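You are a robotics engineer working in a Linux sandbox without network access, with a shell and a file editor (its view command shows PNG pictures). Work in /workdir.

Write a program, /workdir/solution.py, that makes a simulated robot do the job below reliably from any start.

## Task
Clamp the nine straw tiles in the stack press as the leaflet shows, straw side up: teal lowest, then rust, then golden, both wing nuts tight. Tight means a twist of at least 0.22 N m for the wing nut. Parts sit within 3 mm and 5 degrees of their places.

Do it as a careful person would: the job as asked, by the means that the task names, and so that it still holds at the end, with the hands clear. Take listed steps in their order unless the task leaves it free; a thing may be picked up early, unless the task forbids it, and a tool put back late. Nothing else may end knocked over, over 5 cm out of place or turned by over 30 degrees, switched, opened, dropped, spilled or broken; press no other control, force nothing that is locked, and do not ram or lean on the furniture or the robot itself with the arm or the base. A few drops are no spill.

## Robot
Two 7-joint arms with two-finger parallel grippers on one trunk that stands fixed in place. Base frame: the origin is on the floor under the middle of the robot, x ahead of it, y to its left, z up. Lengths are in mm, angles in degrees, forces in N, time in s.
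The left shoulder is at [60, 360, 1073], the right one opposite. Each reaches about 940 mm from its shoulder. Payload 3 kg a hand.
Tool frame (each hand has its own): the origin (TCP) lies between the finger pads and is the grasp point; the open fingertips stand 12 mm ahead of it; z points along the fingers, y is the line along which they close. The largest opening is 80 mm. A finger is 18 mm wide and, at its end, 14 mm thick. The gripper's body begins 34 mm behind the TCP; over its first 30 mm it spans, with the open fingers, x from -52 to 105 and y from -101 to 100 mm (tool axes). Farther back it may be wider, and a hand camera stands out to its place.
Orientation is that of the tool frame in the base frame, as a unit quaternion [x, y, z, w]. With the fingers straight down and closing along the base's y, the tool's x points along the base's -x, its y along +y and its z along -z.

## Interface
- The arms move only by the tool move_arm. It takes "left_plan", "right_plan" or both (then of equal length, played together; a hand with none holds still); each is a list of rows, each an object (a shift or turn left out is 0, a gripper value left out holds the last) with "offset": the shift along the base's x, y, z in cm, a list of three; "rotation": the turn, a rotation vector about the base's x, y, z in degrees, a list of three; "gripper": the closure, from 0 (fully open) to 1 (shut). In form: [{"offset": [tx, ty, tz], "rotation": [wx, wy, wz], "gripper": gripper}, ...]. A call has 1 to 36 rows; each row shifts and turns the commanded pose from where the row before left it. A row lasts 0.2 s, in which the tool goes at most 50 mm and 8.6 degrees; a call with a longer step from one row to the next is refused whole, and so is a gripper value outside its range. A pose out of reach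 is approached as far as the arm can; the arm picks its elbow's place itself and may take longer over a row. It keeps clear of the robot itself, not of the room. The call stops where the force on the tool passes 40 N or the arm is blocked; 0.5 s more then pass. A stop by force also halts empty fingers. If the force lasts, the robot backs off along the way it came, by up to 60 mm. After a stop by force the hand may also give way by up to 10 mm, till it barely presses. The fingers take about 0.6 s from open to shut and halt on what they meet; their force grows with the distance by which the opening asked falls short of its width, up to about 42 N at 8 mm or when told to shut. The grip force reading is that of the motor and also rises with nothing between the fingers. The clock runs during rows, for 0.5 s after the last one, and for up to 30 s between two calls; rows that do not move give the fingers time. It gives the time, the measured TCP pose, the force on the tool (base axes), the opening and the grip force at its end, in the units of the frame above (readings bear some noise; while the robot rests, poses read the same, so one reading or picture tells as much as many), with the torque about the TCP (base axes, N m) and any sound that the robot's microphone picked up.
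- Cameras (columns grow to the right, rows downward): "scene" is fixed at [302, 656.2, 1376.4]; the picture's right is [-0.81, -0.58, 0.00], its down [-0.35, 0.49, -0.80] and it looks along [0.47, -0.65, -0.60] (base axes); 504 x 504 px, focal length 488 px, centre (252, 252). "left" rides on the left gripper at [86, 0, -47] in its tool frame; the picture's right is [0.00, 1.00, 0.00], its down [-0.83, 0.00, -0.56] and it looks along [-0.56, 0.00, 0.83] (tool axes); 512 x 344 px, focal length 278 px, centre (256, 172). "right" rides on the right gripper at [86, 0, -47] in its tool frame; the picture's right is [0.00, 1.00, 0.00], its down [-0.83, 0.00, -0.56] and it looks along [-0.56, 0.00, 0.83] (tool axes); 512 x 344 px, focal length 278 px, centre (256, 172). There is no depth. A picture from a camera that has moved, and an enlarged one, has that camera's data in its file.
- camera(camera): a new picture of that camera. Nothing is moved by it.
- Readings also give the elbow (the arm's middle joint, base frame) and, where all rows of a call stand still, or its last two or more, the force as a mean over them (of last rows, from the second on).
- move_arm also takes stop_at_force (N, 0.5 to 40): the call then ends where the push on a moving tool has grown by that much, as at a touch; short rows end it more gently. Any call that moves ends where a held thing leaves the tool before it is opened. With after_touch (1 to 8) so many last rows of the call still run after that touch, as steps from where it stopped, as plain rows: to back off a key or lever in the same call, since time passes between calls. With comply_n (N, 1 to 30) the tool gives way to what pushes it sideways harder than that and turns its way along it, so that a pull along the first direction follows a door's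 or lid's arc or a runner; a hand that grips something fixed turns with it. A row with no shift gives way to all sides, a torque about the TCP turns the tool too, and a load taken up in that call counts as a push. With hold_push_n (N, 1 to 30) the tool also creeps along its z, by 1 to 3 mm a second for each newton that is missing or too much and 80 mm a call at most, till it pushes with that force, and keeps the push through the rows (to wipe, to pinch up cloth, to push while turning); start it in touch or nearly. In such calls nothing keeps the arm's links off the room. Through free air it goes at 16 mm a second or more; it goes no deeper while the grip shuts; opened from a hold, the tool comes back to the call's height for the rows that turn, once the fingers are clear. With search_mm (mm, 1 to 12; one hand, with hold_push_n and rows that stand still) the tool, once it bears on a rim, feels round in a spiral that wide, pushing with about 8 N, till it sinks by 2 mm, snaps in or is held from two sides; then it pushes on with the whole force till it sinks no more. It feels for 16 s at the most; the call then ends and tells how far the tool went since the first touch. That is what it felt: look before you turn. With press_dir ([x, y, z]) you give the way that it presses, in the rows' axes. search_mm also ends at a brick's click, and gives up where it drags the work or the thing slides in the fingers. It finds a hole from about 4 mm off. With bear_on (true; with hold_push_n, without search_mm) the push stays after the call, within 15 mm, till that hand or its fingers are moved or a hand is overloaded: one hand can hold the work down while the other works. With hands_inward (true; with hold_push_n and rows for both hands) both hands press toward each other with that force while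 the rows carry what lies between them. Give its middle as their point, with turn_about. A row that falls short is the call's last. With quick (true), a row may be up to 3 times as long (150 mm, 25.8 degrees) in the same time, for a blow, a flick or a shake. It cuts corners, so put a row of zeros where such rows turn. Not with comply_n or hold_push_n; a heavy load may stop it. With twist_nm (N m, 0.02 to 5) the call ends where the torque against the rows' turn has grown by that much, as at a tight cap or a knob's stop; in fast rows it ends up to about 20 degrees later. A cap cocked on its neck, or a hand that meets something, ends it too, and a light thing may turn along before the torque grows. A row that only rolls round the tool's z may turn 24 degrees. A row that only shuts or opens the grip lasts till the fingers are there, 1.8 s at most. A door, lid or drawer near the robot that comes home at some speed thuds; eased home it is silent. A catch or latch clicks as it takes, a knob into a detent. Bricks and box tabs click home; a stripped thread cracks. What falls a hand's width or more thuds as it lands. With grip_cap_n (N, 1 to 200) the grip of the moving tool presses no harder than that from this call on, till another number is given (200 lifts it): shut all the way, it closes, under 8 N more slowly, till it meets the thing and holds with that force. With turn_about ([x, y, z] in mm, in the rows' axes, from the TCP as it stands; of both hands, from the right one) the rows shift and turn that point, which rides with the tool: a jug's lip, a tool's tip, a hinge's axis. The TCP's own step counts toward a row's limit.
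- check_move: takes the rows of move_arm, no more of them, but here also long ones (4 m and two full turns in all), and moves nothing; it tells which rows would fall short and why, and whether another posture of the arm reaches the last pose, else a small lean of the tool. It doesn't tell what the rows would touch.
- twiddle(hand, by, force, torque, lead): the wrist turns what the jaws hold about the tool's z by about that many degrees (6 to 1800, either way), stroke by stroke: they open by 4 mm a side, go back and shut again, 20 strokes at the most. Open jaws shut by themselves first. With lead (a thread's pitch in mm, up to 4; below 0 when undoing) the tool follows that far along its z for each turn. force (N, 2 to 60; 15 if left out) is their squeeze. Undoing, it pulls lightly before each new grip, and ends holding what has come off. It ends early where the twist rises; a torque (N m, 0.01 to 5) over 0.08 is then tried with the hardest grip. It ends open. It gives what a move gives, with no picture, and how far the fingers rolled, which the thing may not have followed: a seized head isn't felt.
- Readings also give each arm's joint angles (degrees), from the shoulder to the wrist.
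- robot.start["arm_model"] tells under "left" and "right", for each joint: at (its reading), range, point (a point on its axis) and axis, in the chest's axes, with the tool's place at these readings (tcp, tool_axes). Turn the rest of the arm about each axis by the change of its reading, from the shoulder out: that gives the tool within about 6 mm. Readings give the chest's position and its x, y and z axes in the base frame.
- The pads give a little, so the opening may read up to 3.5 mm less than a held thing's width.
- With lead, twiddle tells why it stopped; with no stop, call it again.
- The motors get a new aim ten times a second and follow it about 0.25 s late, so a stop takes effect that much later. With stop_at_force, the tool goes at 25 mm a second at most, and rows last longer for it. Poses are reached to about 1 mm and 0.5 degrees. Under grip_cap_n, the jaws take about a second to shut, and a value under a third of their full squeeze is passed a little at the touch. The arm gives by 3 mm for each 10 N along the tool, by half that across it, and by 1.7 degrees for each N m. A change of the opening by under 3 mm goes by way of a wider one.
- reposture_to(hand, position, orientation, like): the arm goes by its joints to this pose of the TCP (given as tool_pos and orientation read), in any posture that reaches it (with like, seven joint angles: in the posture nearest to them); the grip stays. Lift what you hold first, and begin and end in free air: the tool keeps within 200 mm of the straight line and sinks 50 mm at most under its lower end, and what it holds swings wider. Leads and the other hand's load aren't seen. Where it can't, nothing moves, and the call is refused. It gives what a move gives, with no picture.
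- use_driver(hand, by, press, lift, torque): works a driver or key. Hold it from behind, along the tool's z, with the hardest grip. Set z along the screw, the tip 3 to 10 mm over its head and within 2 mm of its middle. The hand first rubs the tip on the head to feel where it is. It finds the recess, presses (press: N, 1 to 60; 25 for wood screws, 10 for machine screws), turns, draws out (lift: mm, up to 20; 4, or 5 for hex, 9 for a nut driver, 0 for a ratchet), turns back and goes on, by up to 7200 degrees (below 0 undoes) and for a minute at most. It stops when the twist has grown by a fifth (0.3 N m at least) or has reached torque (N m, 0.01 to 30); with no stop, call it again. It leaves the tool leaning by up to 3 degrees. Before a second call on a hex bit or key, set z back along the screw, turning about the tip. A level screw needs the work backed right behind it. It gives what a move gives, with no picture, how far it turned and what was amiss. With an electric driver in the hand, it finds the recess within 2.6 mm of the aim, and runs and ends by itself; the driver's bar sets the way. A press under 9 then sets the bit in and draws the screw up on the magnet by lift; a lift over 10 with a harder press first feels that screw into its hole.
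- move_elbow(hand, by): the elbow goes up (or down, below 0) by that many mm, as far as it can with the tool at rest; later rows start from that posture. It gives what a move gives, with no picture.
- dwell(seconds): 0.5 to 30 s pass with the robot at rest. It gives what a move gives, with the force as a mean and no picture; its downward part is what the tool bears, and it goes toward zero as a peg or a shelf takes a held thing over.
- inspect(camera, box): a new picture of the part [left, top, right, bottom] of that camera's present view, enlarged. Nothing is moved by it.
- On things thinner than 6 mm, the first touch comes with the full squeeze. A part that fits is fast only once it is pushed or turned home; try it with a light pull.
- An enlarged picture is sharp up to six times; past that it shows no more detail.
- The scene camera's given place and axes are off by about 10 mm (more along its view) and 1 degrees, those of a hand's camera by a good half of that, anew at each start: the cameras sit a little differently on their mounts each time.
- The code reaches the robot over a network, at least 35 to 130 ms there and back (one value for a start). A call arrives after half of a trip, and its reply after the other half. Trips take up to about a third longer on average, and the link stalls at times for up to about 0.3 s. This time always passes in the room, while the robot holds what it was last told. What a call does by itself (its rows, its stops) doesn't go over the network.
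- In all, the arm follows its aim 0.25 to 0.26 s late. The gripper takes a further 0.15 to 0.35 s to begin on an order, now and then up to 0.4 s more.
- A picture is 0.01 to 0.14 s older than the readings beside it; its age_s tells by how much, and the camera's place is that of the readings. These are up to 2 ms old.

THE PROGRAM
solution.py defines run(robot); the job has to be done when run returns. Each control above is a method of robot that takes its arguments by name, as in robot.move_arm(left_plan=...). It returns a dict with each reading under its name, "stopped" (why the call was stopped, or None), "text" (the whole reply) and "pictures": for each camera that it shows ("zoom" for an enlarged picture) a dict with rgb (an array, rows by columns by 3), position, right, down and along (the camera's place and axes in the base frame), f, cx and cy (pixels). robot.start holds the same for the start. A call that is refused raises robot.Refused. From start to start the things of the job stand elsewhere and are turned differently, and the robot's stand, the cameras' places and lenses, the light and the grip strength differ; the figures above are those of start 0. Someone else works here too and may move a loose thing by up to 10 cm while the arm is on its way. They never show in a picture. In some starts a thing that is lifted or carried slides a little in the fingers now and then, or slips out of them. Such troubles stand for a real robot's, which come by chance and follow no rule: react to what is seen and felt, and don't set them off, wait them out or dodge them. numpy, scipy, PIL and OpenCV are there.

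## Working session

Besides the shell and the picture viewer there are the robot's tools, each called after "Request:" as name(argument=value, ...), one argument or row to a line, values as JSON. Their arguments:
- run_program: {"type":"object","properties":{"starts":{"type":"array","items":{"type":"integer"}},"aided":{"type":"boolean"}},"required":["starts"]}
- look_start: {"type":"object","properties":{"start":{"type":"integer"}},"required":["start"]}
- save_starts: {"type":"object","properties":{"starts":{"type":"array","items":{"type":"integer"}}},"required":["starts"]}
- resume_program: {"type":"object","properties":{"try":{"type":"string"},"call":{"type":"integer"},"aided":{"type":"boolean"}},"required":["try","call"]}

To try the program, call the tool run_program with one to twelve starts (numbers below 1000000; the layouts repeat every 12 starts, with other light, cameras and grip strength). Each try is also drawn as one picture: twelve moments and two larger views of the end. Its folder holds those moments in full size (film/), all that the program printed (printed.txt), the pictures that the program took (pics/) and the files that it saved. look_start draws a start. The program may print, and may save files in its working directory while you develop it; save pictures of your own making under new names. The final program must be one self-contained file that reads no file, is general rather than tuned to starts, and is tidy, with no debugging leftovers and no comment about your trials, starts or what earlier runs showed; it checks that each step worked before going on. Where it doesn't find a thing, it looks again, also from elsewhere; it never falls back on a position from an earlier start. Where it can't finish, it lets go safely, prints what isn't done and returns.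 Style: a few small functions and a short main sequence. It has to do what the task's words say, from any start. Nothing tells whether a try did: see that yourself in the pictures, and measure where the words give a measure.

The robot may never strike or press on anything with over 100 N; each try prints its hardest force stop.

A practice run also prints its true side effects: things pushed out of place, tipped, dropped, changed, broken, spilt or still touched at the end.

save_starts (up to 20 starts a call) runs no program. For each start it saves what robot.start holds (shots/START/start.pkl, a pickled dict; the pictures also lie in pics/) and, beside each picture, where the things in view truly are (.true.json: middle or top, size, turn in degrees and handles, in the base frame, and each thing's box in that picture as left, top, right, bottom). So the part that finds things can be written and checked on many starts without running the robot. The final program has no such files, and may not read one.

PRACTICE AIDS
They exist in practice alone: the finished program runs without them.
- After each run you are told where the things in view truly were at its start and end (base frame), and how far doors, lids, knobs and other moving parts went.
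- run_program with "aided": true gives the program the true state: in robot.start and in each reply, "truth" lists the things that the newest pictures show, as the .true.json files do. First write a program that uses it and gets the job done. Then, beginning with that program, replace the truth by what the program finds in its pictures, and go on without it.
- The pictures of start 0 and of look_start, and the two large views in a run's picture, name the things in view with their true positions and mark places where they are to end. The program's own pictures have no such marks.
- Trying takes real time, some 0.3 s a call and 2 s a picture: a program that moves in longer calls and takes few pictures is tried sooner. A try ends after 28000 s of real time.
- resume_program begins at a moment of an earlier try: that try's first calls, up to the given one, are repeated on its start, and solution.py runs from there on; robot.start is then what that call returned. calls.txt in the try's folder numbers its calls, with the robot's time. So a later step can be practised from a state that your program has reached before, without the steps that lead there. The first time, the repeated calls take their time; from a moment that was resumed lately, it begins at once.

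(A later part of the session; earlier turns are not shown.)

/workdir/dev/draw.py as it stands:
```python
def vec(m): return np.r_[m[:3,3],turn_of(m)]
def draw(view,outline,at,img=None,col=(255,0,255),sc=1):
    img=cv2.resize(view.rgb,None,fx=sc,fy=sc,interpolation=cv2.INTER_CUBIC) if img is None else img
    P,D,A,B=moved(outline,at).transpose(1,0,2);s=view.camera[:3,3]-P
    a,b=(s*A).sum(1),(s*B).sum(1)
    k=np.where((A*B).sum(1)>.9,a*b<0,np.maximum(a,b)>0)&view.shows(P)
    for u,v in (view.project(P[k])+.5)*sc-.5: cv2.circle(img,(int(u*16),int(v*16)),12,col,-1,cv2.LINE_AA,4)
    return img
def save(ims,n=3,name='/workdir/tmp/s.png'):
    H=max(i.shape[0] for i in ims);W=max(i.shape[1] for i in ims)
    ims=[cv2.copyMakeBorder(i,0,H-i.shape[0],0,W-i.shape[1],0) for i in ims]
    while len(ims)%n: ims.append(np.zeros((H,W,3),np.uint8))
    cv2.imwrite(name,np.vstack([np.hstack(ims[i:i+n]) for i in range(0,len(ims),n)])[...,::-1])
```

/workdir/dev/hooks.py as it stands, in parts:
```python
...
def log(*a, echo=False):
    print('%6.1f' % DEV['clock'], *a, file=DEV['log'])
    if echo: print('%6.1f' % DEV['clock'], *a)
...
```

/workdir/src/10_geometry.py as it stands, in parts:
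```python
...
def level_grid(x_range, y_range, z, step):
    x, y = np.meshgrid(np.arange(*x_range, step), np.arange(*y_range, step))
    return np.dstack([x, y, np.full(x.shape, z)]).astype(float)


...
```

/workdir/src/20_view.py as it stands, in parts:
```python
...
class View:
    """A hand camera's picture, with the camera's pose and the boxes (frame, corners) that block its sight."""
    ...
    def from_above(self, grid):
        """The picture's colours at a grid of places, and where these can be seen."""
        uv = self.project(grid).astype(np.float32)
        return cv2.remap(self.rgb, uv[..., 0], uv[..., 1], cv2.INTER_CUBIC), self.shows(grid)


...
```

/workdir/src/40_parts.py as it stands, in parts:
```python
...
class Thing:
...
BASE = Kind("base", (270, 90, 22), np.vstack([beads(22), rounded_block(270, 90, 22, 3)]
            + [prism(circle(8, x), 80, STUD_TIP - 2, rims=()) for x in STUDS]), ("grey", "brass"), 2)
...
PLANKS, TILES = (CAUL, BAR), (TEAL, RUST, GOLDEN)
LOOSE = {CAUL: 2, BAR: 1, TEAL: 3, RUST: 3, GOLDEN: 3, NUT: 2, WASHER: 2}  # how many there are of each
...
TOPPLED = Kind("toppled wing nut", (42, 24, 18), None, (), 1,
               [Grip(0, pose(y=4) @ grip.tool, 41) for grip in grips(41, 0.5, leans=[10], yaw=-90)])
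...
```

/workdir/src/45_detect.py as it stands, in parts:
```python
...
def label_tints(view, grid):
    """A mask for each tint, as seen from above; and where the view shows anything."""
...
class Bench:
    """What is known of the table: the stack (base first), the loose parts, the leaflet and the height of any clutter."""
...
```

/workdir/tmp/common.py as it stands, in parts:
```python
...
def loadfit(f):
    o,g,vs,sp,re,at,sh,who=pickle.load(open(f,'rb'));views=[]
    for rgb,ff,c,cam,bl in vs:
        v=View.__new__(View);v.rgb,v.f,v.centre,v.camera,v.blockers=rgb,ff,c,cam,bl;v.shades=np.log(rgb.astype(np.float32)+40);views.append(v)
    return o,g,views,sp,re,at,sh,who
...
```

```bash
cd /workdir; for s in 12 13 15 16 17 18 100 105 202 203; do echo -n "$s: "; grep "WALL\|short .* tile\|TROUBLE" runs/021_start$s/dev.txt | awk '{ if ($2=="WALL") printf "%s", substr($3,1,1); else if ($2=="short") printf "(%s) ", $5; else printf "! " }' | cut -c1-250; echo; done; sed 's/ q \[[^]]*\] el \[[^]]*\]//; s/{[^}]*}//; s/ M \[[^]]*\]//' runs/021_start15/dev.txt | grep "STEP\|carry\|fit\|TROUBLE\|short" | head -40 | cut -c1-150
```

```text
12: TT(0.3) TT(1.0) TT(0.0) TT(-1.2) TT(-0.9) TT(-0.2) TT(-1.2) TT(0.4) TT(0.7) 

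13: TT(0.7) TT(-0.5) TT(-0.9) TT(-0.9) TT(-0.4) TT(-0.3) TT(-0.8) TT(0.0) TT(-0.9) ! ! ! ! ! ! ! ! ! 

15: FFFFFF(1.5) FFFFFF(1.6) FFFFFF(1.4) ! TT(0.6) TT(1.3) TT(-1.1) TT(-0.8) TT(-0.7) TT(-0.3) TT(-0.6) TT(-0.4) TT(-1.3) ! ! ! ! ! ! ! ! ! 

16: TT(-0.5) TT(-0.1) TT(-0.2) TT(-0.3) TT(-1.0) TT(-1.0) TT(-0.6) TT(-1.6) TT(0.1) ! ! ! ! ! ! ! ! ! 

17: TFFFFFF(1.0) FFFFFF(1.1) TFFTFFFF(1.1) ! TT(1.5) TT(0.1) ! TT(-0.3) TT(-0.7) TT(0.0) TT(-1.0) ! TT(0.2) TT(-0.9) TT(-0.3) ! ! ! ! ! ! ! ! ! 

18: TT(-0.6) TT(-0.4) TT(-0.5) TT(-0.0) TT(-0.9) TT(0.9) TT(-0.3) TT(-0.3) TT(0.9) ! ! ! ! ! ! ! ! ! ! ! 

100: ! ! ! ! ! ! ! ! ! 

105: ! ! ! ! ! 

202: 
203: ! ! ! 

  28.8   fit 1 calibrate. change [-0.12, -0.1, 0.01, -0.04, 0.03, -0.04] share 0.93 at [778.3 -40.7 738.7  -0.1   0.   80. ]
  91.1   fit 2 calibrate. change [0.13, -0.37, -0.4, -0.04, 0.03, -0.05] share 0.93 at [777.8 -40.5 740.2  -0.1  -0.   80. ]
 118.4 STEP 22 0
 141.6   fit 3 approach. change [0.46, -1.15, -0.13, 0.02, -0.0, -0.22] share 0.84 at [ 625.1 -235.   739.6    0.    -0.    12. ]
 141.6 carry teal tile left 17 [ 621.  -215.4  757.8  -78.    25.    -0. ] [760.2 -28.4 780.2 -10.   25.   -0. ]
 157.1   fit 4 check_load. change [0.38, -0.47, 0.85, -0.28, 0.1, -0.04] share 0.98 at [779.7 -32.2 808.9  -0.2   0.1  -9.8]
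 157.1   fit 5 measure_stack. change [1.44, 0.37, 0.43, 0.01, 0.0, 0.11] share 0.78 at [779.8 -30.4 740.4   0.    0.   80.1]
 231.2 short teal tile 1.5 False
 234.8   fit 6 check_load. change [0.73, -0.49, 0.32, -0.2, -0.11, -0.06] share 0.99 at [780.1 -31.3 807.7  -0.4  -0.1  -9.7]
 234.8   fit 7 measure_stack. change [-0.09, 0.28, -0.26, 0.01, 0.0, 0.08] share 0.80 at [779.5 -30.4 740.2   0.    0.   80.2]
 309.8 short teal tile 1.6 False
 312.1   fit 8 check_load. change [0.79, -0.41, 0.93, -0.17, -0.16, -0.04] share 0.96 at [780.5 -30.7 810.8  -0.1  -0.2 -10.1]
 312.1   fit 9 measure_stack. change [0.11, -0.19, 0.13, 0.01, 0.0, -0.03] share 0.78 at [779.7 -30.4 740.3   0.    0.   80.1]
 382.3 short teal tile 1.4 False
 382.3 TROUBLE the teal tile does not go down
 402.6 STEP 22 0
 429.4   fit 10 approach. change [0.38, 0.36, 0.53, -0.03, -0.0, 0.01] share 0.99 at [687.1  59.5 740.4  -0.   -0.   80.1]
 429.4 carry teal tile right 17 [696.9  57.8 755.9  -9.9   0.   -0. ] [780.1 -31.  777.5  80.   -0.   -0. ]
 442.2   fit 11 check_load. change [-1.11, -0.54, -0.77, -0.04, 0.42, 0.31] share 0.84 at [780.1 -43.  807.   -0.5   0.2  80.5]
 442.2   fit 12 measure_stack. change [0.13, 0.49, 0.32, 0.0, 0.0, 0.04] share 0.94 at [777.9 -40.6 740.3  -0.    0.   80. ]
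 458.3 short teal tile 0.6 True
 462.5   fit 13 measure_stack. change [-0.31, -0.16, 0.14, 0.0, -0.0, -0.01] share 0.95 at [778.  -41.  740.5   0.   -0.   80. ]
 462.5   fit 14 check_placed. change [-0.5, -0.17, 0.05, -0.1, -0.21, 0.23] share 0.98 at [778.1 -41.5 762.5   0.1  -0.2  80.3]
 462.5 STEP 22 60
 477.5   fit 15 approach. change [0.08, 1.02, 0.12, -0.02, 0.0, -0.63] share 1.00 at [ 884.4 -396.   740.    -0.    -0.    77.6]
 477.5 carry teal tile right 13 [ 880.4 -395.1  757.9  -12.4   20.    -0. ] [787.7  14.1 780.3  80.   20.   -0. ]
 492.1   fit 16 check_load. change [0.45, -0.45, -2.17, -0.11, 3.24, 0.03] share 0.98 at [788.5  18.8 806.3  -2.6   2.5  79.9]
 492.1   fit 17 measure_stack. change [-0.05, -0.11, -0.15, -0.0, 0.0, 0.1] share 0.92 at [778.1 -41.  740.3  -0.    0.   80.1]
 510.8 short teal tile 1.3 True
 515.0   fit 18 measure_stack. change [0.3, 0.01, 0.11, 0.0, 0.01, 0.01] share 0.86 at [778.1 -40.8 740.4  -0.    0.   80.1]
 515.0   fit 19 check_placed. change [-0.2, -0.78, 0.39, -0.07, 0.18, 0.52] share 0.95 at [789.1  18.  762.8  -0.2   0.1  80.7]
 515.0 STEP 22 -60
 529.5   fit 20 approach. change [-0.21, -0.01, 0.3, -0.0, -0.02, 0.04] share 1.00 at [ 735.6 -310.8  740.1   -0.    -0.     3.5]
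 529.5 carry teal tile right 13 [ 727.7 -311.2  757.     3.5  -10.     0. ] [ 766.5 -107.7  779.3   80.1  -10.    -0. ]
 545.8   fit 21 check_load. change [0.24, -0.36, 0.25, 0.01, 0.31, 0.31] share 0.93 at [768.6 -99.7 806.9  -0.1   0.1  80.5]
 545.8   fit 22 measure_stack. change [0.2, 0.41, 0.36, 0.0, -0.0, -0.17] share 0.96 at [777.8 -40.5 740.8   0.   -0.   80. ]
 563.2 short teal tile -1.1 True
 566.8   fit 23 measure_stack. change [-0.24, -0.22, -0.36, 0.0, -0.0, -0.05] share 0.98 at [777.9 -40.8 740.4   0.    0.   79.9]
 566.8   fit 24 check_placed. change [0.34, -0.33, -0.1, 0.05, -0.13, 0.19] share 1.00 at [767.8 -99.6 762.3   0.1  -0.1  80.1]
 566.8 STEP 32 0
```

```bash
cd /workdir; cat dev/x.py; cat tmp/ed.py; for s in 100; do echo == $s; grep "STEP\|carry\|match\|fit.*approach\|TROUBLE\|put right\|stand up\|GOT\|FALLEN\|SOUND\|DROP\|stopped" runs/021_start$s/dev.txt | grep -v "sank\|take.move" | sed 's/ q \[[^]]*\] el \[[^]]*\]//; s/{[^}]*}//; s/ M \[[^]]*\]//' | cut -c1-190 | tail -n +8 | head -60; done
```

```text
def anyhow(F, kind): return {key: Way(0, None) for key in product(F.hands, range(len(kind.grips)))}
def topple(F, n):
    global BAR_TOP
    BAR_TOP = 70
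    for layer in ((CAUL, 0, 24), (CAUL, 0, 38), (BAR, 0, 52)): persist(F, F.add, *layer)
    for k in range(6):
        def step():
            c = F.fetch(NUT, {key: Way(0, None) for key in product(F.hands, (0, 1))}); h = c.hand
            log('GOT IT', k, echo=True)
            if k == 5: return F.set_down(h, safe_spot(F.bench, h))
            h.play([{'rotation': [5, 5 * (-1) ** k, 0]}] * (1 + k % 3) + [{}])
            h.set_width(40); h.load = None; log('dropped', k)
        persist(F, step); F.recover()
def heaps(F, n):
    rng = np.random.default_rng(n)
    for k, (kind, on) in enumerate([(TEAL, 'tile'), (RUST, 'base'), (GOLDEN, 'tile'), (TEAL, 'edge'), (CAUL, 'plank'), (RUST, 'tile'), (TEAL, 'tile')]):
        def step():
            ends = {key: w for key, w in anyhow(F, kind).items() if abs(F.hands[0].stance(kind.grips[key[1]].tool)[4]) < 11}
            c = F.fetch(kind, ends); h = c.hand
            others = sorted([t for t in F.bench.loose if t.kind in (PLANKS if on == 'plank' else TILES)], key=lambda t: norm(t.at[:2, 3] - [680, 250 * h.sign]))
            a = rng.uniform(0, 6.3)
            xy = {'base': apply(F.base, [rng.uniform(-50, 0), rng.uniform(-8, 8), 0])[:2], 'edge': apply(F.base, [-20, 55, 0])[:2], 'plank': others[0].at[:2, 3] + [35, 10]}.get(on, others[0].at[:2, 3] + rng.uniform(22, 36) * np.array([np.cos(a), np.sin(a)]))
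            part = h.at @ h.load.at
            F.go(h, pose(*xy - part[:2, 3], 75) @ h.at); h.set_width(80); h.load = None; log('dropped', kind.name, on, xy)
        persist(F, step); F.recover()
        def again():
            for _ in range(4):
                F.find(kind)
                if not F.strays(): break
                F.put_right(F.strays()[0])
            log('CLEARED' if not F.bench.misses(kind) and not F.strays() else 'MISSING', kind.name, on, echo=True)
        persist(F, again)
def main(robot):
    n = int(os.getcwd().split('start')[-1])
    if not 100 <= n < 300: return _run(robot)
    F = Fitter(robot); DEV['limit'] = 1800
    try:
        for h in F.hands: F.calibrate(h)
        (topple if n < 200 else heaps)(F, n)
    except Trouble: log('GAVE UP', echo=True)
DEV['main'] = main
def sub(f, a, b):
    s = open(f).read(); assert s.count(a) >= 1, (f, a[:60]); open(f, 'w').write(s.replace(a, b, 1))
def between(f, a, z, b):
    s = open(f).read(); i = s.index(a); j = s.index(z, i) if z else len(s); open(f, 'w').write(s[:i] + b + s[j:])
G,V,E,P,D,H,L,A,N,M=['/workdir/src/'+n+'.py' for n in '10_geometry 20_view 30_edges 40_parts 45_detect 50_hand 60_plan 70_actions 80_nuts 90_main'.split()]
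K='/workdir/dev/hooks.py'
== 100
 192.7 TROUBLE the caul has slipped out
 203.5 STEP 38 0
 222.1   fit 11 approach. change [-0.58, 0.48, 0.59, 0.01, 0.03, 0.06] share 0.95 at [783.9 297.9 739.6   0.    0.   65.4]
 222.1 carry caul left 11 [ 808.9  352.5  753.5 -114.6    0.     0. ] [777.7  28.1 792.1 -73.3  -0.   -0. ]
 252.7 l lower.move 24  [778.   28.8 792.5 -73.4   0.    0.3] w 55.6 F [-0.4 -0.7 -0.1] stopped in row 23 (left hand): the force on the tool changed by as much as was asked; the commanded po
 256.6 STEP 52 0
 314.2   fit 16 approach. change [-0.64, 0.44, 0.58, -0.01, 0.08, 0.09] share 1.00 at [871.4 296.6 739.3  -0.1   0.1 102.6]
 314.2 carry pressure bar left 22 [861.8 339.7 755.6 -77.4  20.1   0. ] [781.8  12.9 808.5 -73.4  20.   -0. ]
 353.4 l lower.move 20  [782.6  14.3 808.8 -73.2  20.4  -0.1] w 55.6 F [-3.3  0.9  5.3] stopped in row 20 (left hand): the force on the tool changed by as much as was asked; the commanded po
 366.7   match 20 wing nut [623.5 -71.9 740.    0.    0.  126.1] 0.87
 366.7   fit 21 approach. change [0.22, -0.41, 0.4, 0.01, 0.0, -0.75] share 0.82 at [623.7 -71.5 740.4  -0.    0.  125.4]
 366.7 carry wing nut left 4 [623.7 -71.5 755.4 -77.1   0.    0. ] 
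 374.8 GOT IT 0
 424.0   match 22 wing nut [610.4 -64.6 740.    0.    0.  109.3] 0.88
 424.0   fit 23 approach. change [-0.22, -0.26, 0.41, 0.01, 0.0, 1.04] share 0.85 at [610.7 -64.7 740.4   0.    0.  110.3]
 424.0 carry wing nut left 4 [610.7 -64.7 755.4 -92.2   0.    0. ] 
 434.5 GOT IT 1
 481.9   match 24 toppled wing nut [646.5 -43.2 740.    0.    0.  -41.8] 0.88
 481.9 put right toppled wing nut [646.5 -43.2 740.    0.    0.  -41.8]
 579.7 FALLEN? wing nut 25
 579.7 put right wing nut [ 735.  -395.7  749.8   -1.5  -29.9   91.7]
 616.2   match 118 wing nut [ 747.  -434.8  740.     0.     0.   146.7] 0.65
 616.2   fit 119 approach. change [-2.09, -0.1, 0.22, -0.0, 0.0, -1.42] share 0.49 at [ 748.8 -435.9  740.2   -0.    -0.   145.3]
 616.2 TROUBLE the wing nut is not where it was
 686.8 FALLEN? wing nut 120
 686.8 put right wing nut [ 735.1 -395.5  749.9  -18.9  -20.9   92.7]
 724.4   match 211 wing nut [ 747.6 -429.5  740.     0.     0.   128.4] 0.45
 724.4   fit 212 approach. change [3.61, -5.63, 0.09, 0.0, 0.0, 3.32] share 0.61 at [ 749.8 -423.2  740.1   -0.     0.   131.7]
 734.6   match 213 wing nut [680.5 -41.  740.    0.    0.  100.6] 0.88
 734.6   fit 214 approach. change [0.71, 1.49, 0.58, -0.0, -0.0, -1.3] share 0.81 at [678.9 -40.5 740.6   0.   -0.   99.3]
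 765.0   match 215 wing nut [599.  -91.7 740.    0.    0.  -71.2] 0.88
 765.0   fit 216 approach. change [-0.19, 0.42, 0.42, -0.01, -0.0, -1.88] share 0.88 at [599.3 -91.4 740.4  -0.    0.  -73.1]
 765.0 carry wing nut left 4 [599.3 -91.4 755.4 -95.6   0.    0. ] 
 775.5 GOT IT 2
 864.3 FALLEN? wing nut 217
 864.3 put right wing nut [ 796.5 -161.1  801.7    5.8    4.1   18.4]
 900.1   match 308 wing nut [ 786.7 -156.5  810.     0.     0.   -63.4] 0.32
 900.1   fit 309 approach. change [4.96, 4.64, 0.14, 0.0, -0.0, 2.72] share 0.46 at [ 793.  -158.8  810.1    0.    -0.   -60.7]
 900.1 TROUBLE the wing nut is not where it was
 967.4 FALLEN? wing nut 310
 967.4 put right wing nut [ 736.2 -395.5  747.5  -17.9  -14.    87.7]
1005.2   match 399 wing nut [ 747.7 -429.1  740.     0.     0.   134.3] 0.45
1005.2   fit 400 approach. change [3.93, -3.29, 0.11, -0.0, 0.0, 3.19] share 0.47 at [ 747.3 -424.   740.1   -0.     0.   137.5]
1005.2 TROUBLE the wing nut is not where it was
1071.7 FALLEN? wing nut 401
1071.7 put right wing nut [ 738.7 -399.5  746.3    8.1  -51.1   87.2]
1110.1 r approach.go 24  [ 727.1 -352.9  842.1  107.4   17.7   36.7] w 26.9 F [ 0.3  0.8 -0.5] stopped in row 21 (right hand): the arm was blocked (forearm on something outside); the command
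1110.1 TROUBLE the right hand did not get where it should (stopped in row 21 (right hand): the arm was blocked (forearm on something outside); the commanded pose is 
1182.0 FALLEN? wing nut 492
1182.0 put right wing nut [ 745.7 -396.2  747.1  -27.    18.3    3.5]
1218.4   match 585 toppled wing nut [ 745.7 -404.1  740.    -0.    -0.  -154.9] 0.44
1218.4 TROUBLE the wing nut is not where it was
1290.7 FALLEN? wing nut 586
1290.7 put right wing nut [ 784.9 -165.5  802.5    0.7   29.9   15.4]
1411.7 FALLEN? wing nut 687
1411.7 put right wing nut [ 740.8 -403.2  749.6  -25.1  -27.8   86.1]
1448.3   match 784 wing nut [ 752.9 -434.6  740.     0.     0.   155.5] 0.38
1448.3   fit 785 approach. change [1.31, -5.87, 0.04, 0.0, -0.0, -0.8] share 0.54 at [ 754.1 -428.7  740.     0.     0.   154.7]
1448.3 TROUBLE the wing nut is not where it was
1517.8 FALLEN? wing nut 786
```

```bash
cd /workdir; cat > tmp/show.sh <<'E'
#!/bin/bash
# show.sh run from to [grep -v pattern] [width]
sed 's/ q \[[^]]*\] el \[[^]]*\]//; s/{[^}]*}//; s/ M \[[^]]*\]//; s/stopped in row //; s/(\(left\|right\) hand): //; s/  */ /g' /workdir/runs/$1/dev.txt | awk -v a=$2 -v b=$3 '$1>=a && $1<=b' | grep -v "${4:-survey\|park\|find_fallen}" | cut -c1-${5:-140}
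E
chmod +x tmp/show.sh; tmp/show.sh 021_start100 480 580; echo;  tmp/show.sh 021_start105 330 1900 'survey\|park\|find_fallen\|set_width\|settle\|rise\|\.go\|bear_down\|\.move\|wriggle' | head -70
```

```text
 481.9 l approach.go 22 [643.8 -45.9 800.9 -29.3 -0.2 0.1] w 26.8 F [ 0.4 -0.5 -0.1] 
 481.9 match 24 toppled wing nut [646.5 -43.2 740. 0. 0. -41.8] 0.88
 481.9 put right toppled wing nut [646.5 -43.2 740. 0. 0. -41.8]
 481.9 drag toppled wing nut [646.5 -43.2]
 487.2 r drag.set_width 4 [ 399.7 -338.2 961.2 0.1 -0.1 -0.2] w 5.4 F [ 0. -0. 0.] 
 500.5 r drag.go 32 [651. -42.9 790. 187.9 -14.9 0.4] w 5.4 F [ 0.2 0.3 -0.1] 
 501.8 r drag.go 3 [651.1 -42.2 781.8 188.4 -15.2 0. ] w 5.4 F [ 0. 0.3 -0.1] 
 509.4 r drag.bear_down 35 [558.2 15.8 762.4 188.5 -15.4 -0.1] w 5.2 F [ 1.3 -0.5 7.2] 
 511.2 r drag.rise 6 [558.1 15. 803.7 188.4 -15.2 0. ] w 4.8 F [-0.1 -0.1 0.2] 
 579.7 FALLEN? wing nut 25
 579.7 put right wing nut [ 735. -395.7 749.8 -1.5 -29.9 91.7]

 359.5 short caul 85.8 False
 363.1 fit 11 check_load. change [0.03, -0.18, 0.61, -0.01, -0.19, -0.05] share 0.98 at [778.7 -6.5 863.1 -0. -0.2 83.1]
 401.1 short caul 86.1 False
 404.7 fit 12 check_load. change [-0.08, 0.14, 0.29, -0.0, -0.05, -0.02] share 0.99 at [777.4 -6.6 862.4 -0. -0.1 82.7]
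 435.4 short caul 85.6 False
 435.4 TROUBLE the caul does not go down
 463.2 STEP 24 0
 479.3 fit 13 measure_stack. change [0.21, 1.27, -0.36, 0.0, 0.0, 0.22] share 0.97 at [776.5 -17. 739.6 0. 0. 82.9]
 484.8 fit 14 approach. change [-0.02, 0.21, -0.18, -0.01, -0.02, 0.16] share 0.95 at [600.3 210.5 740.2 0. -0.1 82.7]
 484.8 carry caul right 13 [591.7 143.1 755.6 82.7 -10. 0. ] [769. -84.8 779.4 82.6 -10. -0. ]
 501.5 fit 15 check_load. change [0.01, -0.45, 0.6, 0.06, -0.36, 0.07] share 1.00 at [777.2 -16.2 863.8 0.1 -0.4 82.9]
 518.0 short caul 1.7 True
 522.1 fit 16 measure_stack. change [0.14, -0.37, 0.61, 0.0, -0.0, -0.03] share 0.94 at [776.8 -16.9 740.2 0. 0. 82.8]
 522.1 fit 17 check_placed. change [-0.13, -0.37, 0.15, -0.03, -0.05, -0.14] share 0.98 at [777.2 -17.1 764.4 0. -0.1 82.7]
 522.1 STEP 38 0
 536.2 fit 18 measure_stack. change [-0.34, -0.24, 0.35, 0.0, 0.0, -0.27] share 0.92 at [777. -17.3 740.6 0. 0. 82.6]
 544.1 fit 19 approach. change [-0.01, 0.82, 0.6, 0.01, 0.01, 0.15] share 0.90 at [752.4 319.8 740.4 0. -0. 89.6]
 544.1 carry caul left 11 [752.9 379.8 754.4 -90.4 -0. 0. ] [784.3 42.6 792.2 -97.2 -0. -0. ]
 557.9 fit 20 check_load. change [-1.0, 0.28, -3.8, -0.04, 3.71, -0.21] share 0.97 at [777.8 -16.8 859.3 3. 2.9 -97.7]
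 584.0 short caul 2.1 True
 587.5 fit 21 measure_stack. change [-0.02, 0.27, -0.89, 0.0, 0.0, 0.11] share 0.87 at [776.8 -17.3 739.7 0. 0. 82.7]
 587.5 fit 22 check_placed. change [0.14, -0.03, 0.7, -0.02, -0.66, 0.27] share 0.91 at [776.8 -17.2 778.4 0.5 -0.6 82.9]
 587.5 STEP 52 0
 590.4 fit 23 measure_stack. change [0.04, -0.26, 0.29, 0.0, 0.0, 0.05] share 0.83 at [777. -17.3 740. 0. 0. 82.7]
 601.8 fit 24 approach. change [-0.82, 0.85, 0.77, -0.0, 0.03, 0.12] share 1.00 at [856.3 324.6 740. -0. 0. 77.7]
 601.8 carry pressure bar left 16 [843.6 266. 754. 77.7 -0. -0. ] [784.4 42.2 805.7 -97.3 -0. -0. ]
 617.4 fit 25 check_load. change [0.36, 0.49, 0.31, -0.12, 0.02, -0.04] share 1.00 at [777.3 -17.1 863.8 -0.6 0.2 -97.3]
 641.4 short pressure bar 2.2 True
 645.4 fit 26 measure_stack. change [0.05, 0.26, -0.58, -0.0, -0.0, -0.07] share 0.81 at [776.8 -17.2 739.4 -0. -0. 82.7]
 645.4 fit 27 check_placed. change [0.4, 0.33, 0.37, -0.5, -0.69, 0.18] share 0.94 at [776.5 -16.8 791.8 0.1 -0.9 82.8]
 659.9 match 28 wing nut [ 650.4 -100.1 740. 0. 0. 54.1] 0.92
 659.9 fit 29 approach. change [0.2, 0.23, 0.44, -0.0, -0.0, 0.57] share 0.83 at [650.4 -99.8 740.4 -0. -0. 54.7]
 659.9 carry wing nut right 4 [650.4 -99.8 755.4 32.2 0. 0. ] 
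 670.2 GOT IT 0
 671.2 r step. 2 [650.2 -98.6 801.3 32.2 -1.7 -6.7] w 16.0 F [ 0.4 -0.6 -0.9] 
 673.0 dropped 0
 693.3 match 30 toppled wing nut [630.8 -72.7 740. 0. 0. 24.8] 0.80
 693.3 put right toppled wing nut [630.8 -72.7 740. 0. 0. 24.8]
 693.3 drag toppled wing nut [630.8 -72.7]
 738.5 match 31 toppled wing nut [623.8 -79.8 740. 0. 0. 22.5] 0.88
 738.5 put right toppled wing nut [623.8 -79.8 740. 0. 0. 22.5]
 750.7 match 32 toppled wing nut [623.9 -80. 740. 0. 0. 24.5] 0.89
 750.7 carry toppled wing nut left 27 [621.4 -74.5 753.9 -65.5 10. -0. ] [621.4 -74.2 753.9 -67.5 10. -0. ]
 765.4 stand up
 787.2 put right wing nut [781. 17.3 809.4 0. 0. -77.5]
 800.8 match 33 wing nut [779.9 13.9 810. 0. 0. -79.5] 0.47
 800.8 fit 34 approach. change [-2.59, 2.77, 0.68, 0.0, 0.01, -12.55] share 0.69 at [782.2 17. 810.7 0. 0. -92. ]
 800.8 carry wing nut right 11 [780.1 17.1 830.1 -2. 10. -0. ] [779. 16.9 828.8 12.5 10. -0. ]
 835.4 match 35 wing nut [650.5 -28. 740. 0. 0. 71.9] 0.89
 835.4 fit 36 approach. change [-0.25, 1.37, 0.7, -0.0, -0.0, -1.8] share 0.82 at [649.1 -27.8 740.7 -0. -0. 70.1]
 835.4 relay wing nut left 113 [649.1 -27.8 758.7 -19.9 0. -0. ] [600. -30. 758. -7.3 0. -0. ]
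 865.0 match 37 wing nut [599.8 -29.7 740. -0. -0. -99.5] 0.90
 865.0 fit 38 approach. change [0.11, -0.46, 0.59, 0.0, -0.0, 2.42] share 0.77 at [599.4 -29.7 740.6 -0. -0. -97. ]
 865.0 carry wing nut left 4 [599.4 -29.7 755.6 -74.5 0. 0. ] 
 873.9 GOT IT 1
 875.0 l step. 3 [599.3 -29.7 800.2 -73.6 -7. -12. ] w 16.0 F [-1.1 -0.3 0.3] 
 876.8 dropped 1
 916.0 match 39 toppled wing nut [631.2 -22.5 740. 0. 0. -60.1] 0.93
 916.0 put right toppled wing nut [631.2 -22.5 740. 0. 0. -60.1]
 916.0 drag toppled wing nut [631.2 -22.5]
 966.7 match 40 toppled wing nut [615.1 -31.3 740. 0. 0. -61.3] 0.84
 966.7 put right toppled wing nut [615.1 -31.3 740. 0. 0. -61.3]
 974.6 match 41 toppled wing nut [615.2 -31.2 740. 0. 0. -63.3] 0.90
 974.6 carry toppled wing nut left 9 [ 620.7 -28.5 753.9 -153.3 10. 0. ] [ 620.5 -28.3 753.9 -151.3 10. -0. ]
 990.2 stand up
1009.8 put right wing nut [781.7 17.7 809.4 0. 0. -77.4]
1024.6 match 42 wing nut [780.6 16.2 810. 0. 0. -51.4] 0.45
1024.6 fit 43 approach. change [0.65, 2.58, 0.67, 0.01, -0.0, -8.1] share 0.75 at [783. 17.4 810.7 0. -0. -59.5]
1024.6 put right wing nut [783. 17.4 810.7 0. -0. -59.5]
1029.4 match 44 toppled wing nut [776.4 14.6 810. 0. 0. 166.5] 0.45
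```

```bash
cd /workdir; cat > tmp/a4.py <<'E'
exec(open('/workdir/tmp/common.py').read())
ims=[]
for n in (31,33,42,44):
    o,g,views,sp,re,at,sh,who=loadfit(f'runs/021_start105/fit{n:03d}.pkl')
    v=views[0]; x,y,z=g[:3,3]
    grid=level_grid((x - 45, x + 45), (y - 45, y + 45), z + 8, 0.5)
    masks,seen=label_tints(v,grid); col,_=v.from_above(grid)
    m=np.uint8(np.dstack([masks['brass']*255,masks['straw']*255,masks['walnut']*255]))
    ims.append(np.hstack([v.rgb,cv2.resize(np.vstack([col,m]),(172,344))]))
save(ims,2)
E
python3 tmp/a4.py;  tmp/show.sh 021_start105 1029 1900 'survey\|park\|find_fallen\|set_width\|settle\|rise\|\.go\|bear_down\|\.move\|wriggle' | head -30
```

```text
1029.4 match 44 toppled wing nut [776.4 14.6 810. 0. 0. 166.5] 0.45
1029.4 TROUBLE the wing nut is not where it was
1107.6 FALLEN? wing nut 45
1107.6 put right wing nut [ 539.8 -426.7 739.8 -2.5 -6.3 90.5]
1145.4 match 148 toppled wing nut [ 518.1 -436.1 740. 0. 0. 76.7] 0.54
1145.4 TROUBLE the wing nut is not where it was
1214.8 FALLEN? wing nut 149
1214.8 put right wing nut [ 539.6 -421.9 742.9 -4. -5.3 90.3]
1251.7 match 250 toppled wing nut [ 520.2 -426.1 740. -0. -0. -103.5] 0.48
1251.7 TROUBLE the wing nut is not where it was
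1317.0 FALLEN? wing nut 251
1317.0 put right wing nut [ 775.6 -429. 744.1 7.1 -8.1 121.3]
1317.0 drag wing nut [ 775.6 -429. ]
1432.0 FALLEN? wing nut 352
1432.0 put right wing nut [ 863.2 -156.9 748.9 55. -11.6 121.7]
1432.0 drag wing nut [ 863.2 -156.9]
1544.0 FALLEN? wing nut 453
1544.0 put right wing nut [ 860.3 -194.6 746.4 -39.4 -9.2 55.3]
1544.0 drag wing nut [ 860.3 -194.6]
1663.2 FALLEN? wing nut 548
1663.2 put right wing nut [ 731.7 -414.7 743.9 -26.5 -13.4 30.1]
1663.2 drag wing nut [ 731.7 -414.7]
1780.9 FALLEN? wing nut 629
1780.9 put right wing nut [ 539.3 -426.4 740.6 0.3 -6.9 90.3]
```

View /workdir/tmp/s.png

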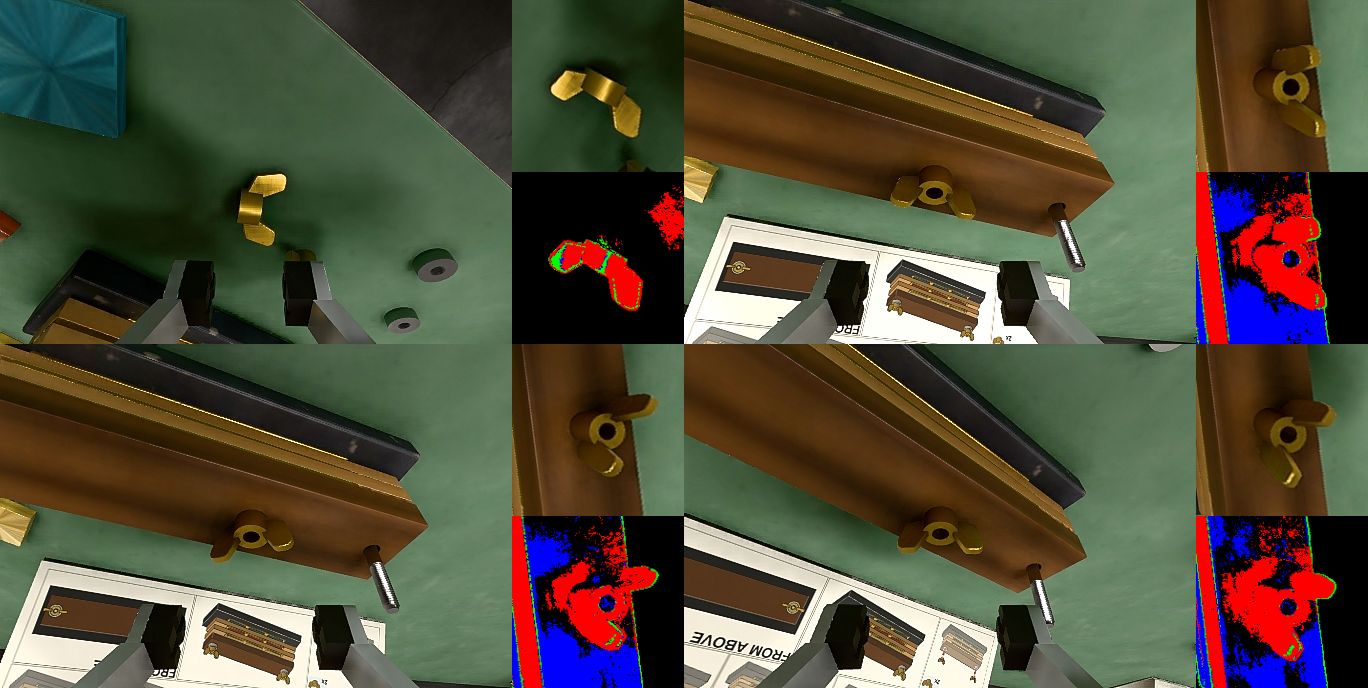

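```bash
cd /workdir; cat > tmp/a5.py <<'E'
exec(open('/workdir/tmp/common.py').read())
def loadfallen(f):
    name,vs,s,l,cl,lf=pickle.load(open(f,'rb'));K={k.name:k for k in (BASE,TOPPLED,*LOOSE)};T=lambda ts:[Thing(K[n],a) for n,a in ts];b=Bench()
    b.stack,b.loose,b.clutter,b.leaflet=T(s),T(l),cl,lf;views=[]
    for rgb,ff,c,cam,bl in vs:
        v=View.__new__(View);v.rgb,v.f,v.centre,v.camera,v.blockers=rgb,ff,c,cam,bl;v.shades=np.log(rgb.astype(np.float32)+40);views.append(v)
    return K[name],views,b
if __name__=='__main__':
  ims=[]
  for f in sys.argv[1:]:
    f,k=f.split(':');kind,views,b=loadfallen(f'runs/{f}.pkl');v=views[int(k)];im=v.rgb.copy()
    for t in b.loose+b.stack:
        if t.kind.outline is not None: draw(v,t.kind.outline,t.at,im)
    ims.append(im)
  save(ims,3)
E
ls runs/021_start20[23]/fallen*; python3 tmp/a5.py 021_start100/fallen025:1 021_start100/fallen217:1 021_start105/fallen045:1 $(ls runs/021_start20[23]/fallen* | sed 's/runs.//; s/.pkl/:2/' | head -6); for s in 202 203; do echo == $s; tmp/show.sh 021_start$s 100 1900 'survey\|park\|find_fallen\|set_width\|settle\|rise\|\.go\|bear_down\|\.move\|wriggle\|carry' | cut -c1-150 | head -34; done
```

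```text
runs/021_start202/fallen004.pkl
runs/021_start202/fallen007.pkl
runs/021_start202/fallen017.pkl
runs/021_start202/fallen019.pkl
runs/021_start203/fallen005.pkl
runs/021_start203/fallen016.pkl
runs/021_start203/fallen026.pkl
runs/021_start203/fallen036.pkl
runs/021_start203/fallen046.pkl
== 202
 136.0 fit 3 approach. change [1.02, -0.87, -0.56, 0.01, -0.01, 0.51] share 0.82 at [ 769.3 -309.7 739.4 0. -0. -1.9]
 149.9 dropped teal tile tile [ 648.2 -138.8]
 219.1 FALLEN? teal tile 4
 219.1 MISSING teal tile tile
 243.4 fit 5 approach. change [0.41, 0.1, -1.13, 0.0, 0.02, 0.41] share 0.85 at [ 633.5 -386.3 739.1 -0. 0. 80.7]
 258.8 SOUND 0.0, 1.0, 0.0], [0.0, 0.0, 1.0]] heard: thud
 258.8 dropped rust tile base [770.1 -13.2]
 267.7 CLEARED rust tile base
 284.9 fit 6 approach. change [0.11, -1.46, -0.7, 0.0, -0.01, -0.11] share 0.97 at [ 723.1 -383.9 739.8 -0. -0. 25.9]
 298.6 SOUND 0.0, 1.0, 0.0], [0.0, 0.0, 1.0]] heard: thud
 298.6 dropped golden tile tile [ 674.7 -132.9]
 316.2 CLEARED golden tile tile
 376.5 FALLEN? teal tile 7
 376.5 put right teal tile [ 666.5 -163.9 742.5 10.4 -1.9 -1. ]
 405.1 fit 16 approach. change [-0.24, 0.1, -2.92, -6.47, 0.92, -1.23] share 0.80 at [ 666.4 -163.3 739.6 3.9 -0.8 -2.3]
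 482.1 FALLEN? teal tile 17
 505.5 fit 18 approach. change [-0.1, 0.75, -0.94, -0.01, 0.01, 0.2] share 0.91 at [ 691.2 -271.9 738.7 -0. 0. 3.3]
 518.2 SOUND 0.0, 1.0, 0.0], [0.0, 0.0, 1.0]] heard: thud
 518.2 dropped teal tile edge [716.7 -7.5]
 596.5 FALLEN? teal tile 19
 596.5 MISSING teal tile edge
== 203
 136.2 fit 3 approach. change [0.25, 0.63, -0.39, 0.0, 0.0, -0.44] share 0.92 at [ 664.9 -231.7 739.2 -0. 0. 65.3]
 149.9 SOUND 0.0, 1.0, 0.0], [0.0, 0.0, 1.0]] heard: thud
 149.9 dropped teal tile tile [ 756.4 -262.8]
 158.2 CLEARED teal tile tile
 172.6 fit 4 approach. change [-0.18, 0.74, -0.1, 0.0, -0.01, -0.34] share 0.96 at [ 644.8 -419.5 740. 0. -0. 14.4]
 188.0 SOUND 0.0, 1.0, 0.0], [0.0, 0.0, 1.0]] heard: thud
 188.0 dropped rust tile base [768.1 -2.5]
 257.9 FALLEN? rust tile 5
 257.9 put right rust tile [768.7 -2.9 764.5 -0.4 -1.9 14.4]
 283.0 fit 14 approach. change [-0.04, -0.59, -0.42, 0.01, 0.01, 0.56] share 0.96 at [768.8 -3.5 764.1 -0.4 -1.9 14.9]
 302.8 CLEARED rust tile base
 310.4 fit 15 approach. change [-0.04, 0.17, -0.25, 0.0, -0.01, 0.19] share 1.00 at [ 624.4 -334.9 739.8 -0. -0. 5.4]
 325.3 SOUND 0.0, 1.0, 0.0], [0.0, 0.0, 1.0]] heard: thud
 325.3 dropped golden tile tile [ 745.2 -260.3]
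 395.4 FALLEN? golden tile 16
 395.4 put right golden tile [ 736.7 -274.8 748.3 14.7 -4.6 11.9]
 420.7 fit 25 approach. change [-0.21, 0.29, -0.43, 1.45, 1.18, -0.28] share 0.97 at [ 736.5 -274.4 748. 16. -3.2 11.8]
 424.6 TROUBLE the fingers met something
 496.2 FALLEN? golden tile 26
 496.2 put right golden tile [ 736.8 -274.8 747.8 15.2 -4. 11.9]
 522.1 fit 35 approach. change [-0.11, 0.57, -0.27, 1.24, 1.72, -0.33] share 0.96 at [ 736.6 -274.2 747.7 16.3 -2.1 11.8]
 526.0 TROUBLE the fingers met something
 600.1 FALLEN? golden tile 36
 600.1 put right golden tile [ 736.7 -274.9 747.9 15.1 -4. 11.6]
 624.7 fit 45 approach. change [-0.21, 0.57, -0.31, 1.05, 1.73, -0.01] share 0.97 at [ 736.4 -274.3 747.7 16. -2.2 11.8]
 628.6 TROUBLE the fingers met something
 639.0 CLEARED golden tile tile
 701.8 FALLEN? teal tile 46
 729.8 fit 55 approach. change [-0.73, 0.56, -0.51, -0.01, 0.01, 0.25] share 0.88 at [ 763.6 -329. 739.6 0.2 -0.2 4.8]
 745.1 SOUND 0.0, 1.0, 0.0], [0.0, 0.0, 1.0]] heard: thud
 745.1 dropped teal tile edge [717.4 -23.1]
 754.1 CLEARED teal tile edge
```

View /workdir/tmp/s.png

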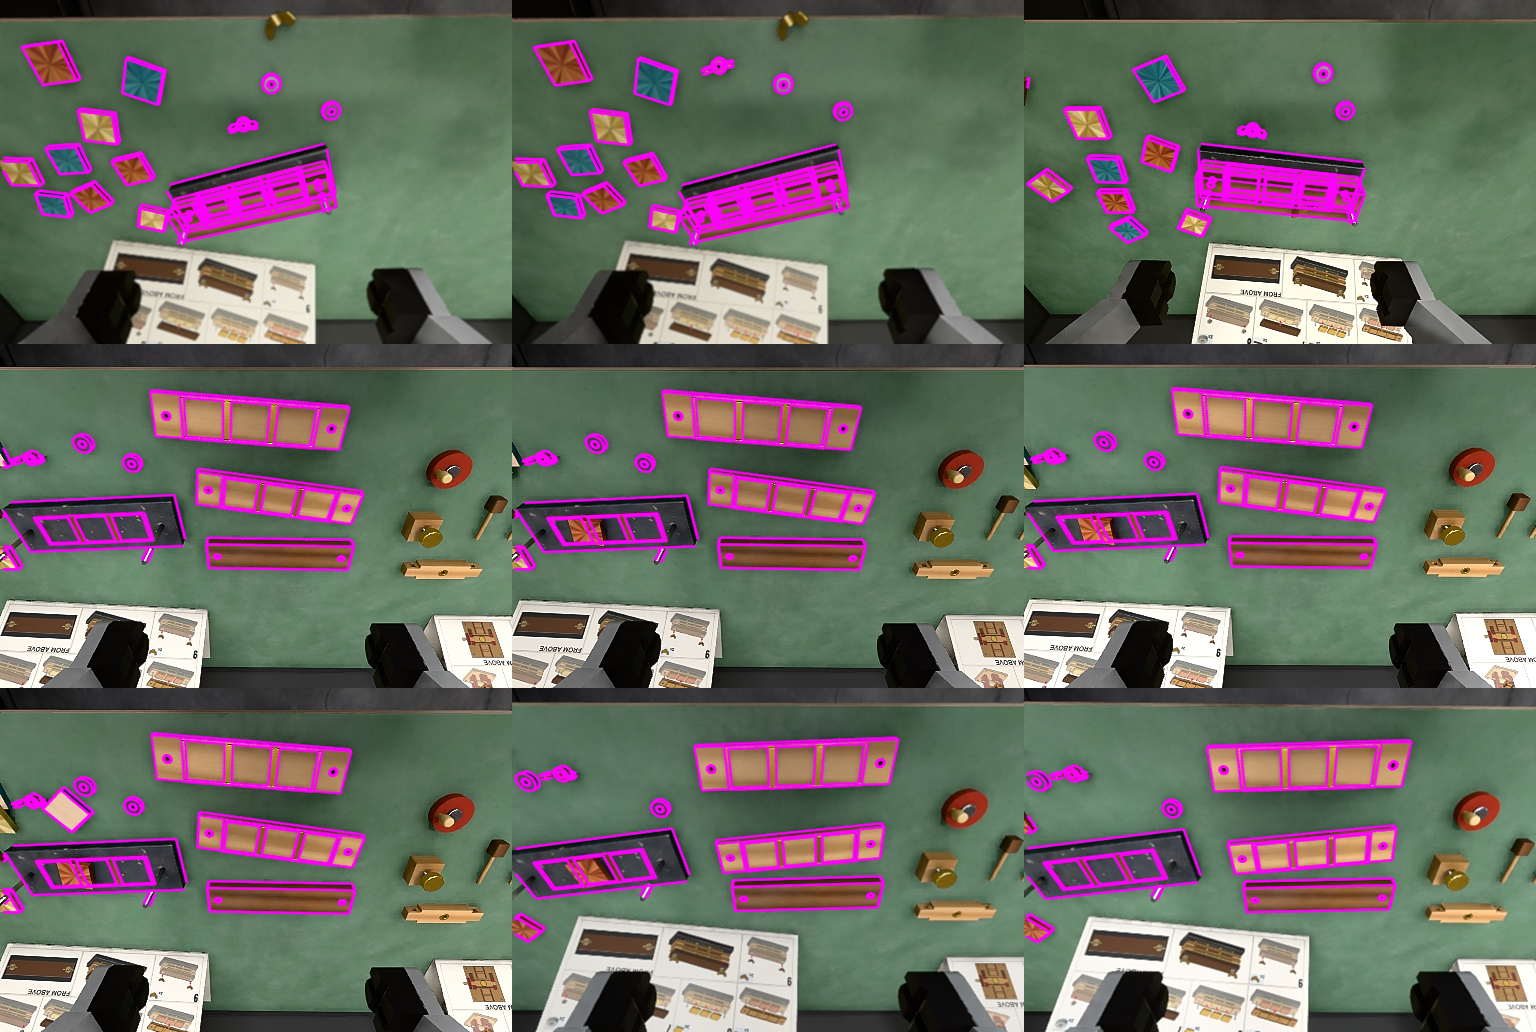

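```bash
cd /workdir; cat > tmp/a6.py <<'E'
__name__='x';exec(open('/workdir/tmp/a5.py').read())
ims=[]
for f,k in (('202/fallen004',0),('202/fallen007',0),('202/fallen017',0),('203/fallen016',0),('203/fallen046',0),('202/fallen019',0)):
    kind,views,b=loadfallen(f'runs/021_start{f}.pkl');v=views[k];im=cv2.resize(v.rgb,None,fx=2,fy=2,interpolation=cv2.INTER_CUBIC)
    print(f,kind.name,[(t.kind.name[:4],*np.int32(t.at[:3,3]).tolist()) for t in b.loose if t.kind in TILES])
    for t in b.loose: draw(v,t.kind.outline[::2],t.at,im,sc=2)
    ims.append(im[:560,300:])
save(ims,3)
E
python3 tmp/a6.py
```

```text
202/fallen004 teal tile [('teal', 908, -368, 740), ('teal', 666, -165, 739), ('rust', 833, -300, 739), ('rust', 737, -172, 740), ('gold', 850, -195, 740), ('gold', 722, -382, 740), ('rust', 643, -113, 740), ('gold', 595, -221, 740), ('rust', 633, -386, 740)]
202/fallen007 teal tile [('teal', 908, -368, 740), ('rust', 833, -300, 739), ('rust', 738, -172, 740), ('gold', 850, -195, 740), ('gold', 595, -221, 740)]
202/fallen017 teal tile [('teal', 691, -272, 739), ('teal', 908, -368, 739), ('rust', 833, -300, 739), ('rust', 737, -172, 740), ('gold', 850, -195, 740), ('gold', 595, -221, 740)]
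203/fallen016 golden tile [('teal', 910, -281, 739), ('rust', 923, -198, 739), ('rust', 688, -120, 740), ('gold', 834, -227, 740), ('gold', 838, -426, 740)]
203/fallen046 teal tile [('teal', 910, -280, 739), ('rust', 923, -198, 739), ('rust', 687, -119, 739), ('gold', 834, -227, 740), ('gold', 838, -426, 740)]
202/fallen019 teal tile [('teal', 908, -368, 739), ('teal', 669, -4, 740), ('rust', 833, -300, 739), ('rust', 738, -172, 740), ('gold', 850, -195, 740), ('gold', 595, -221, 740)]
```

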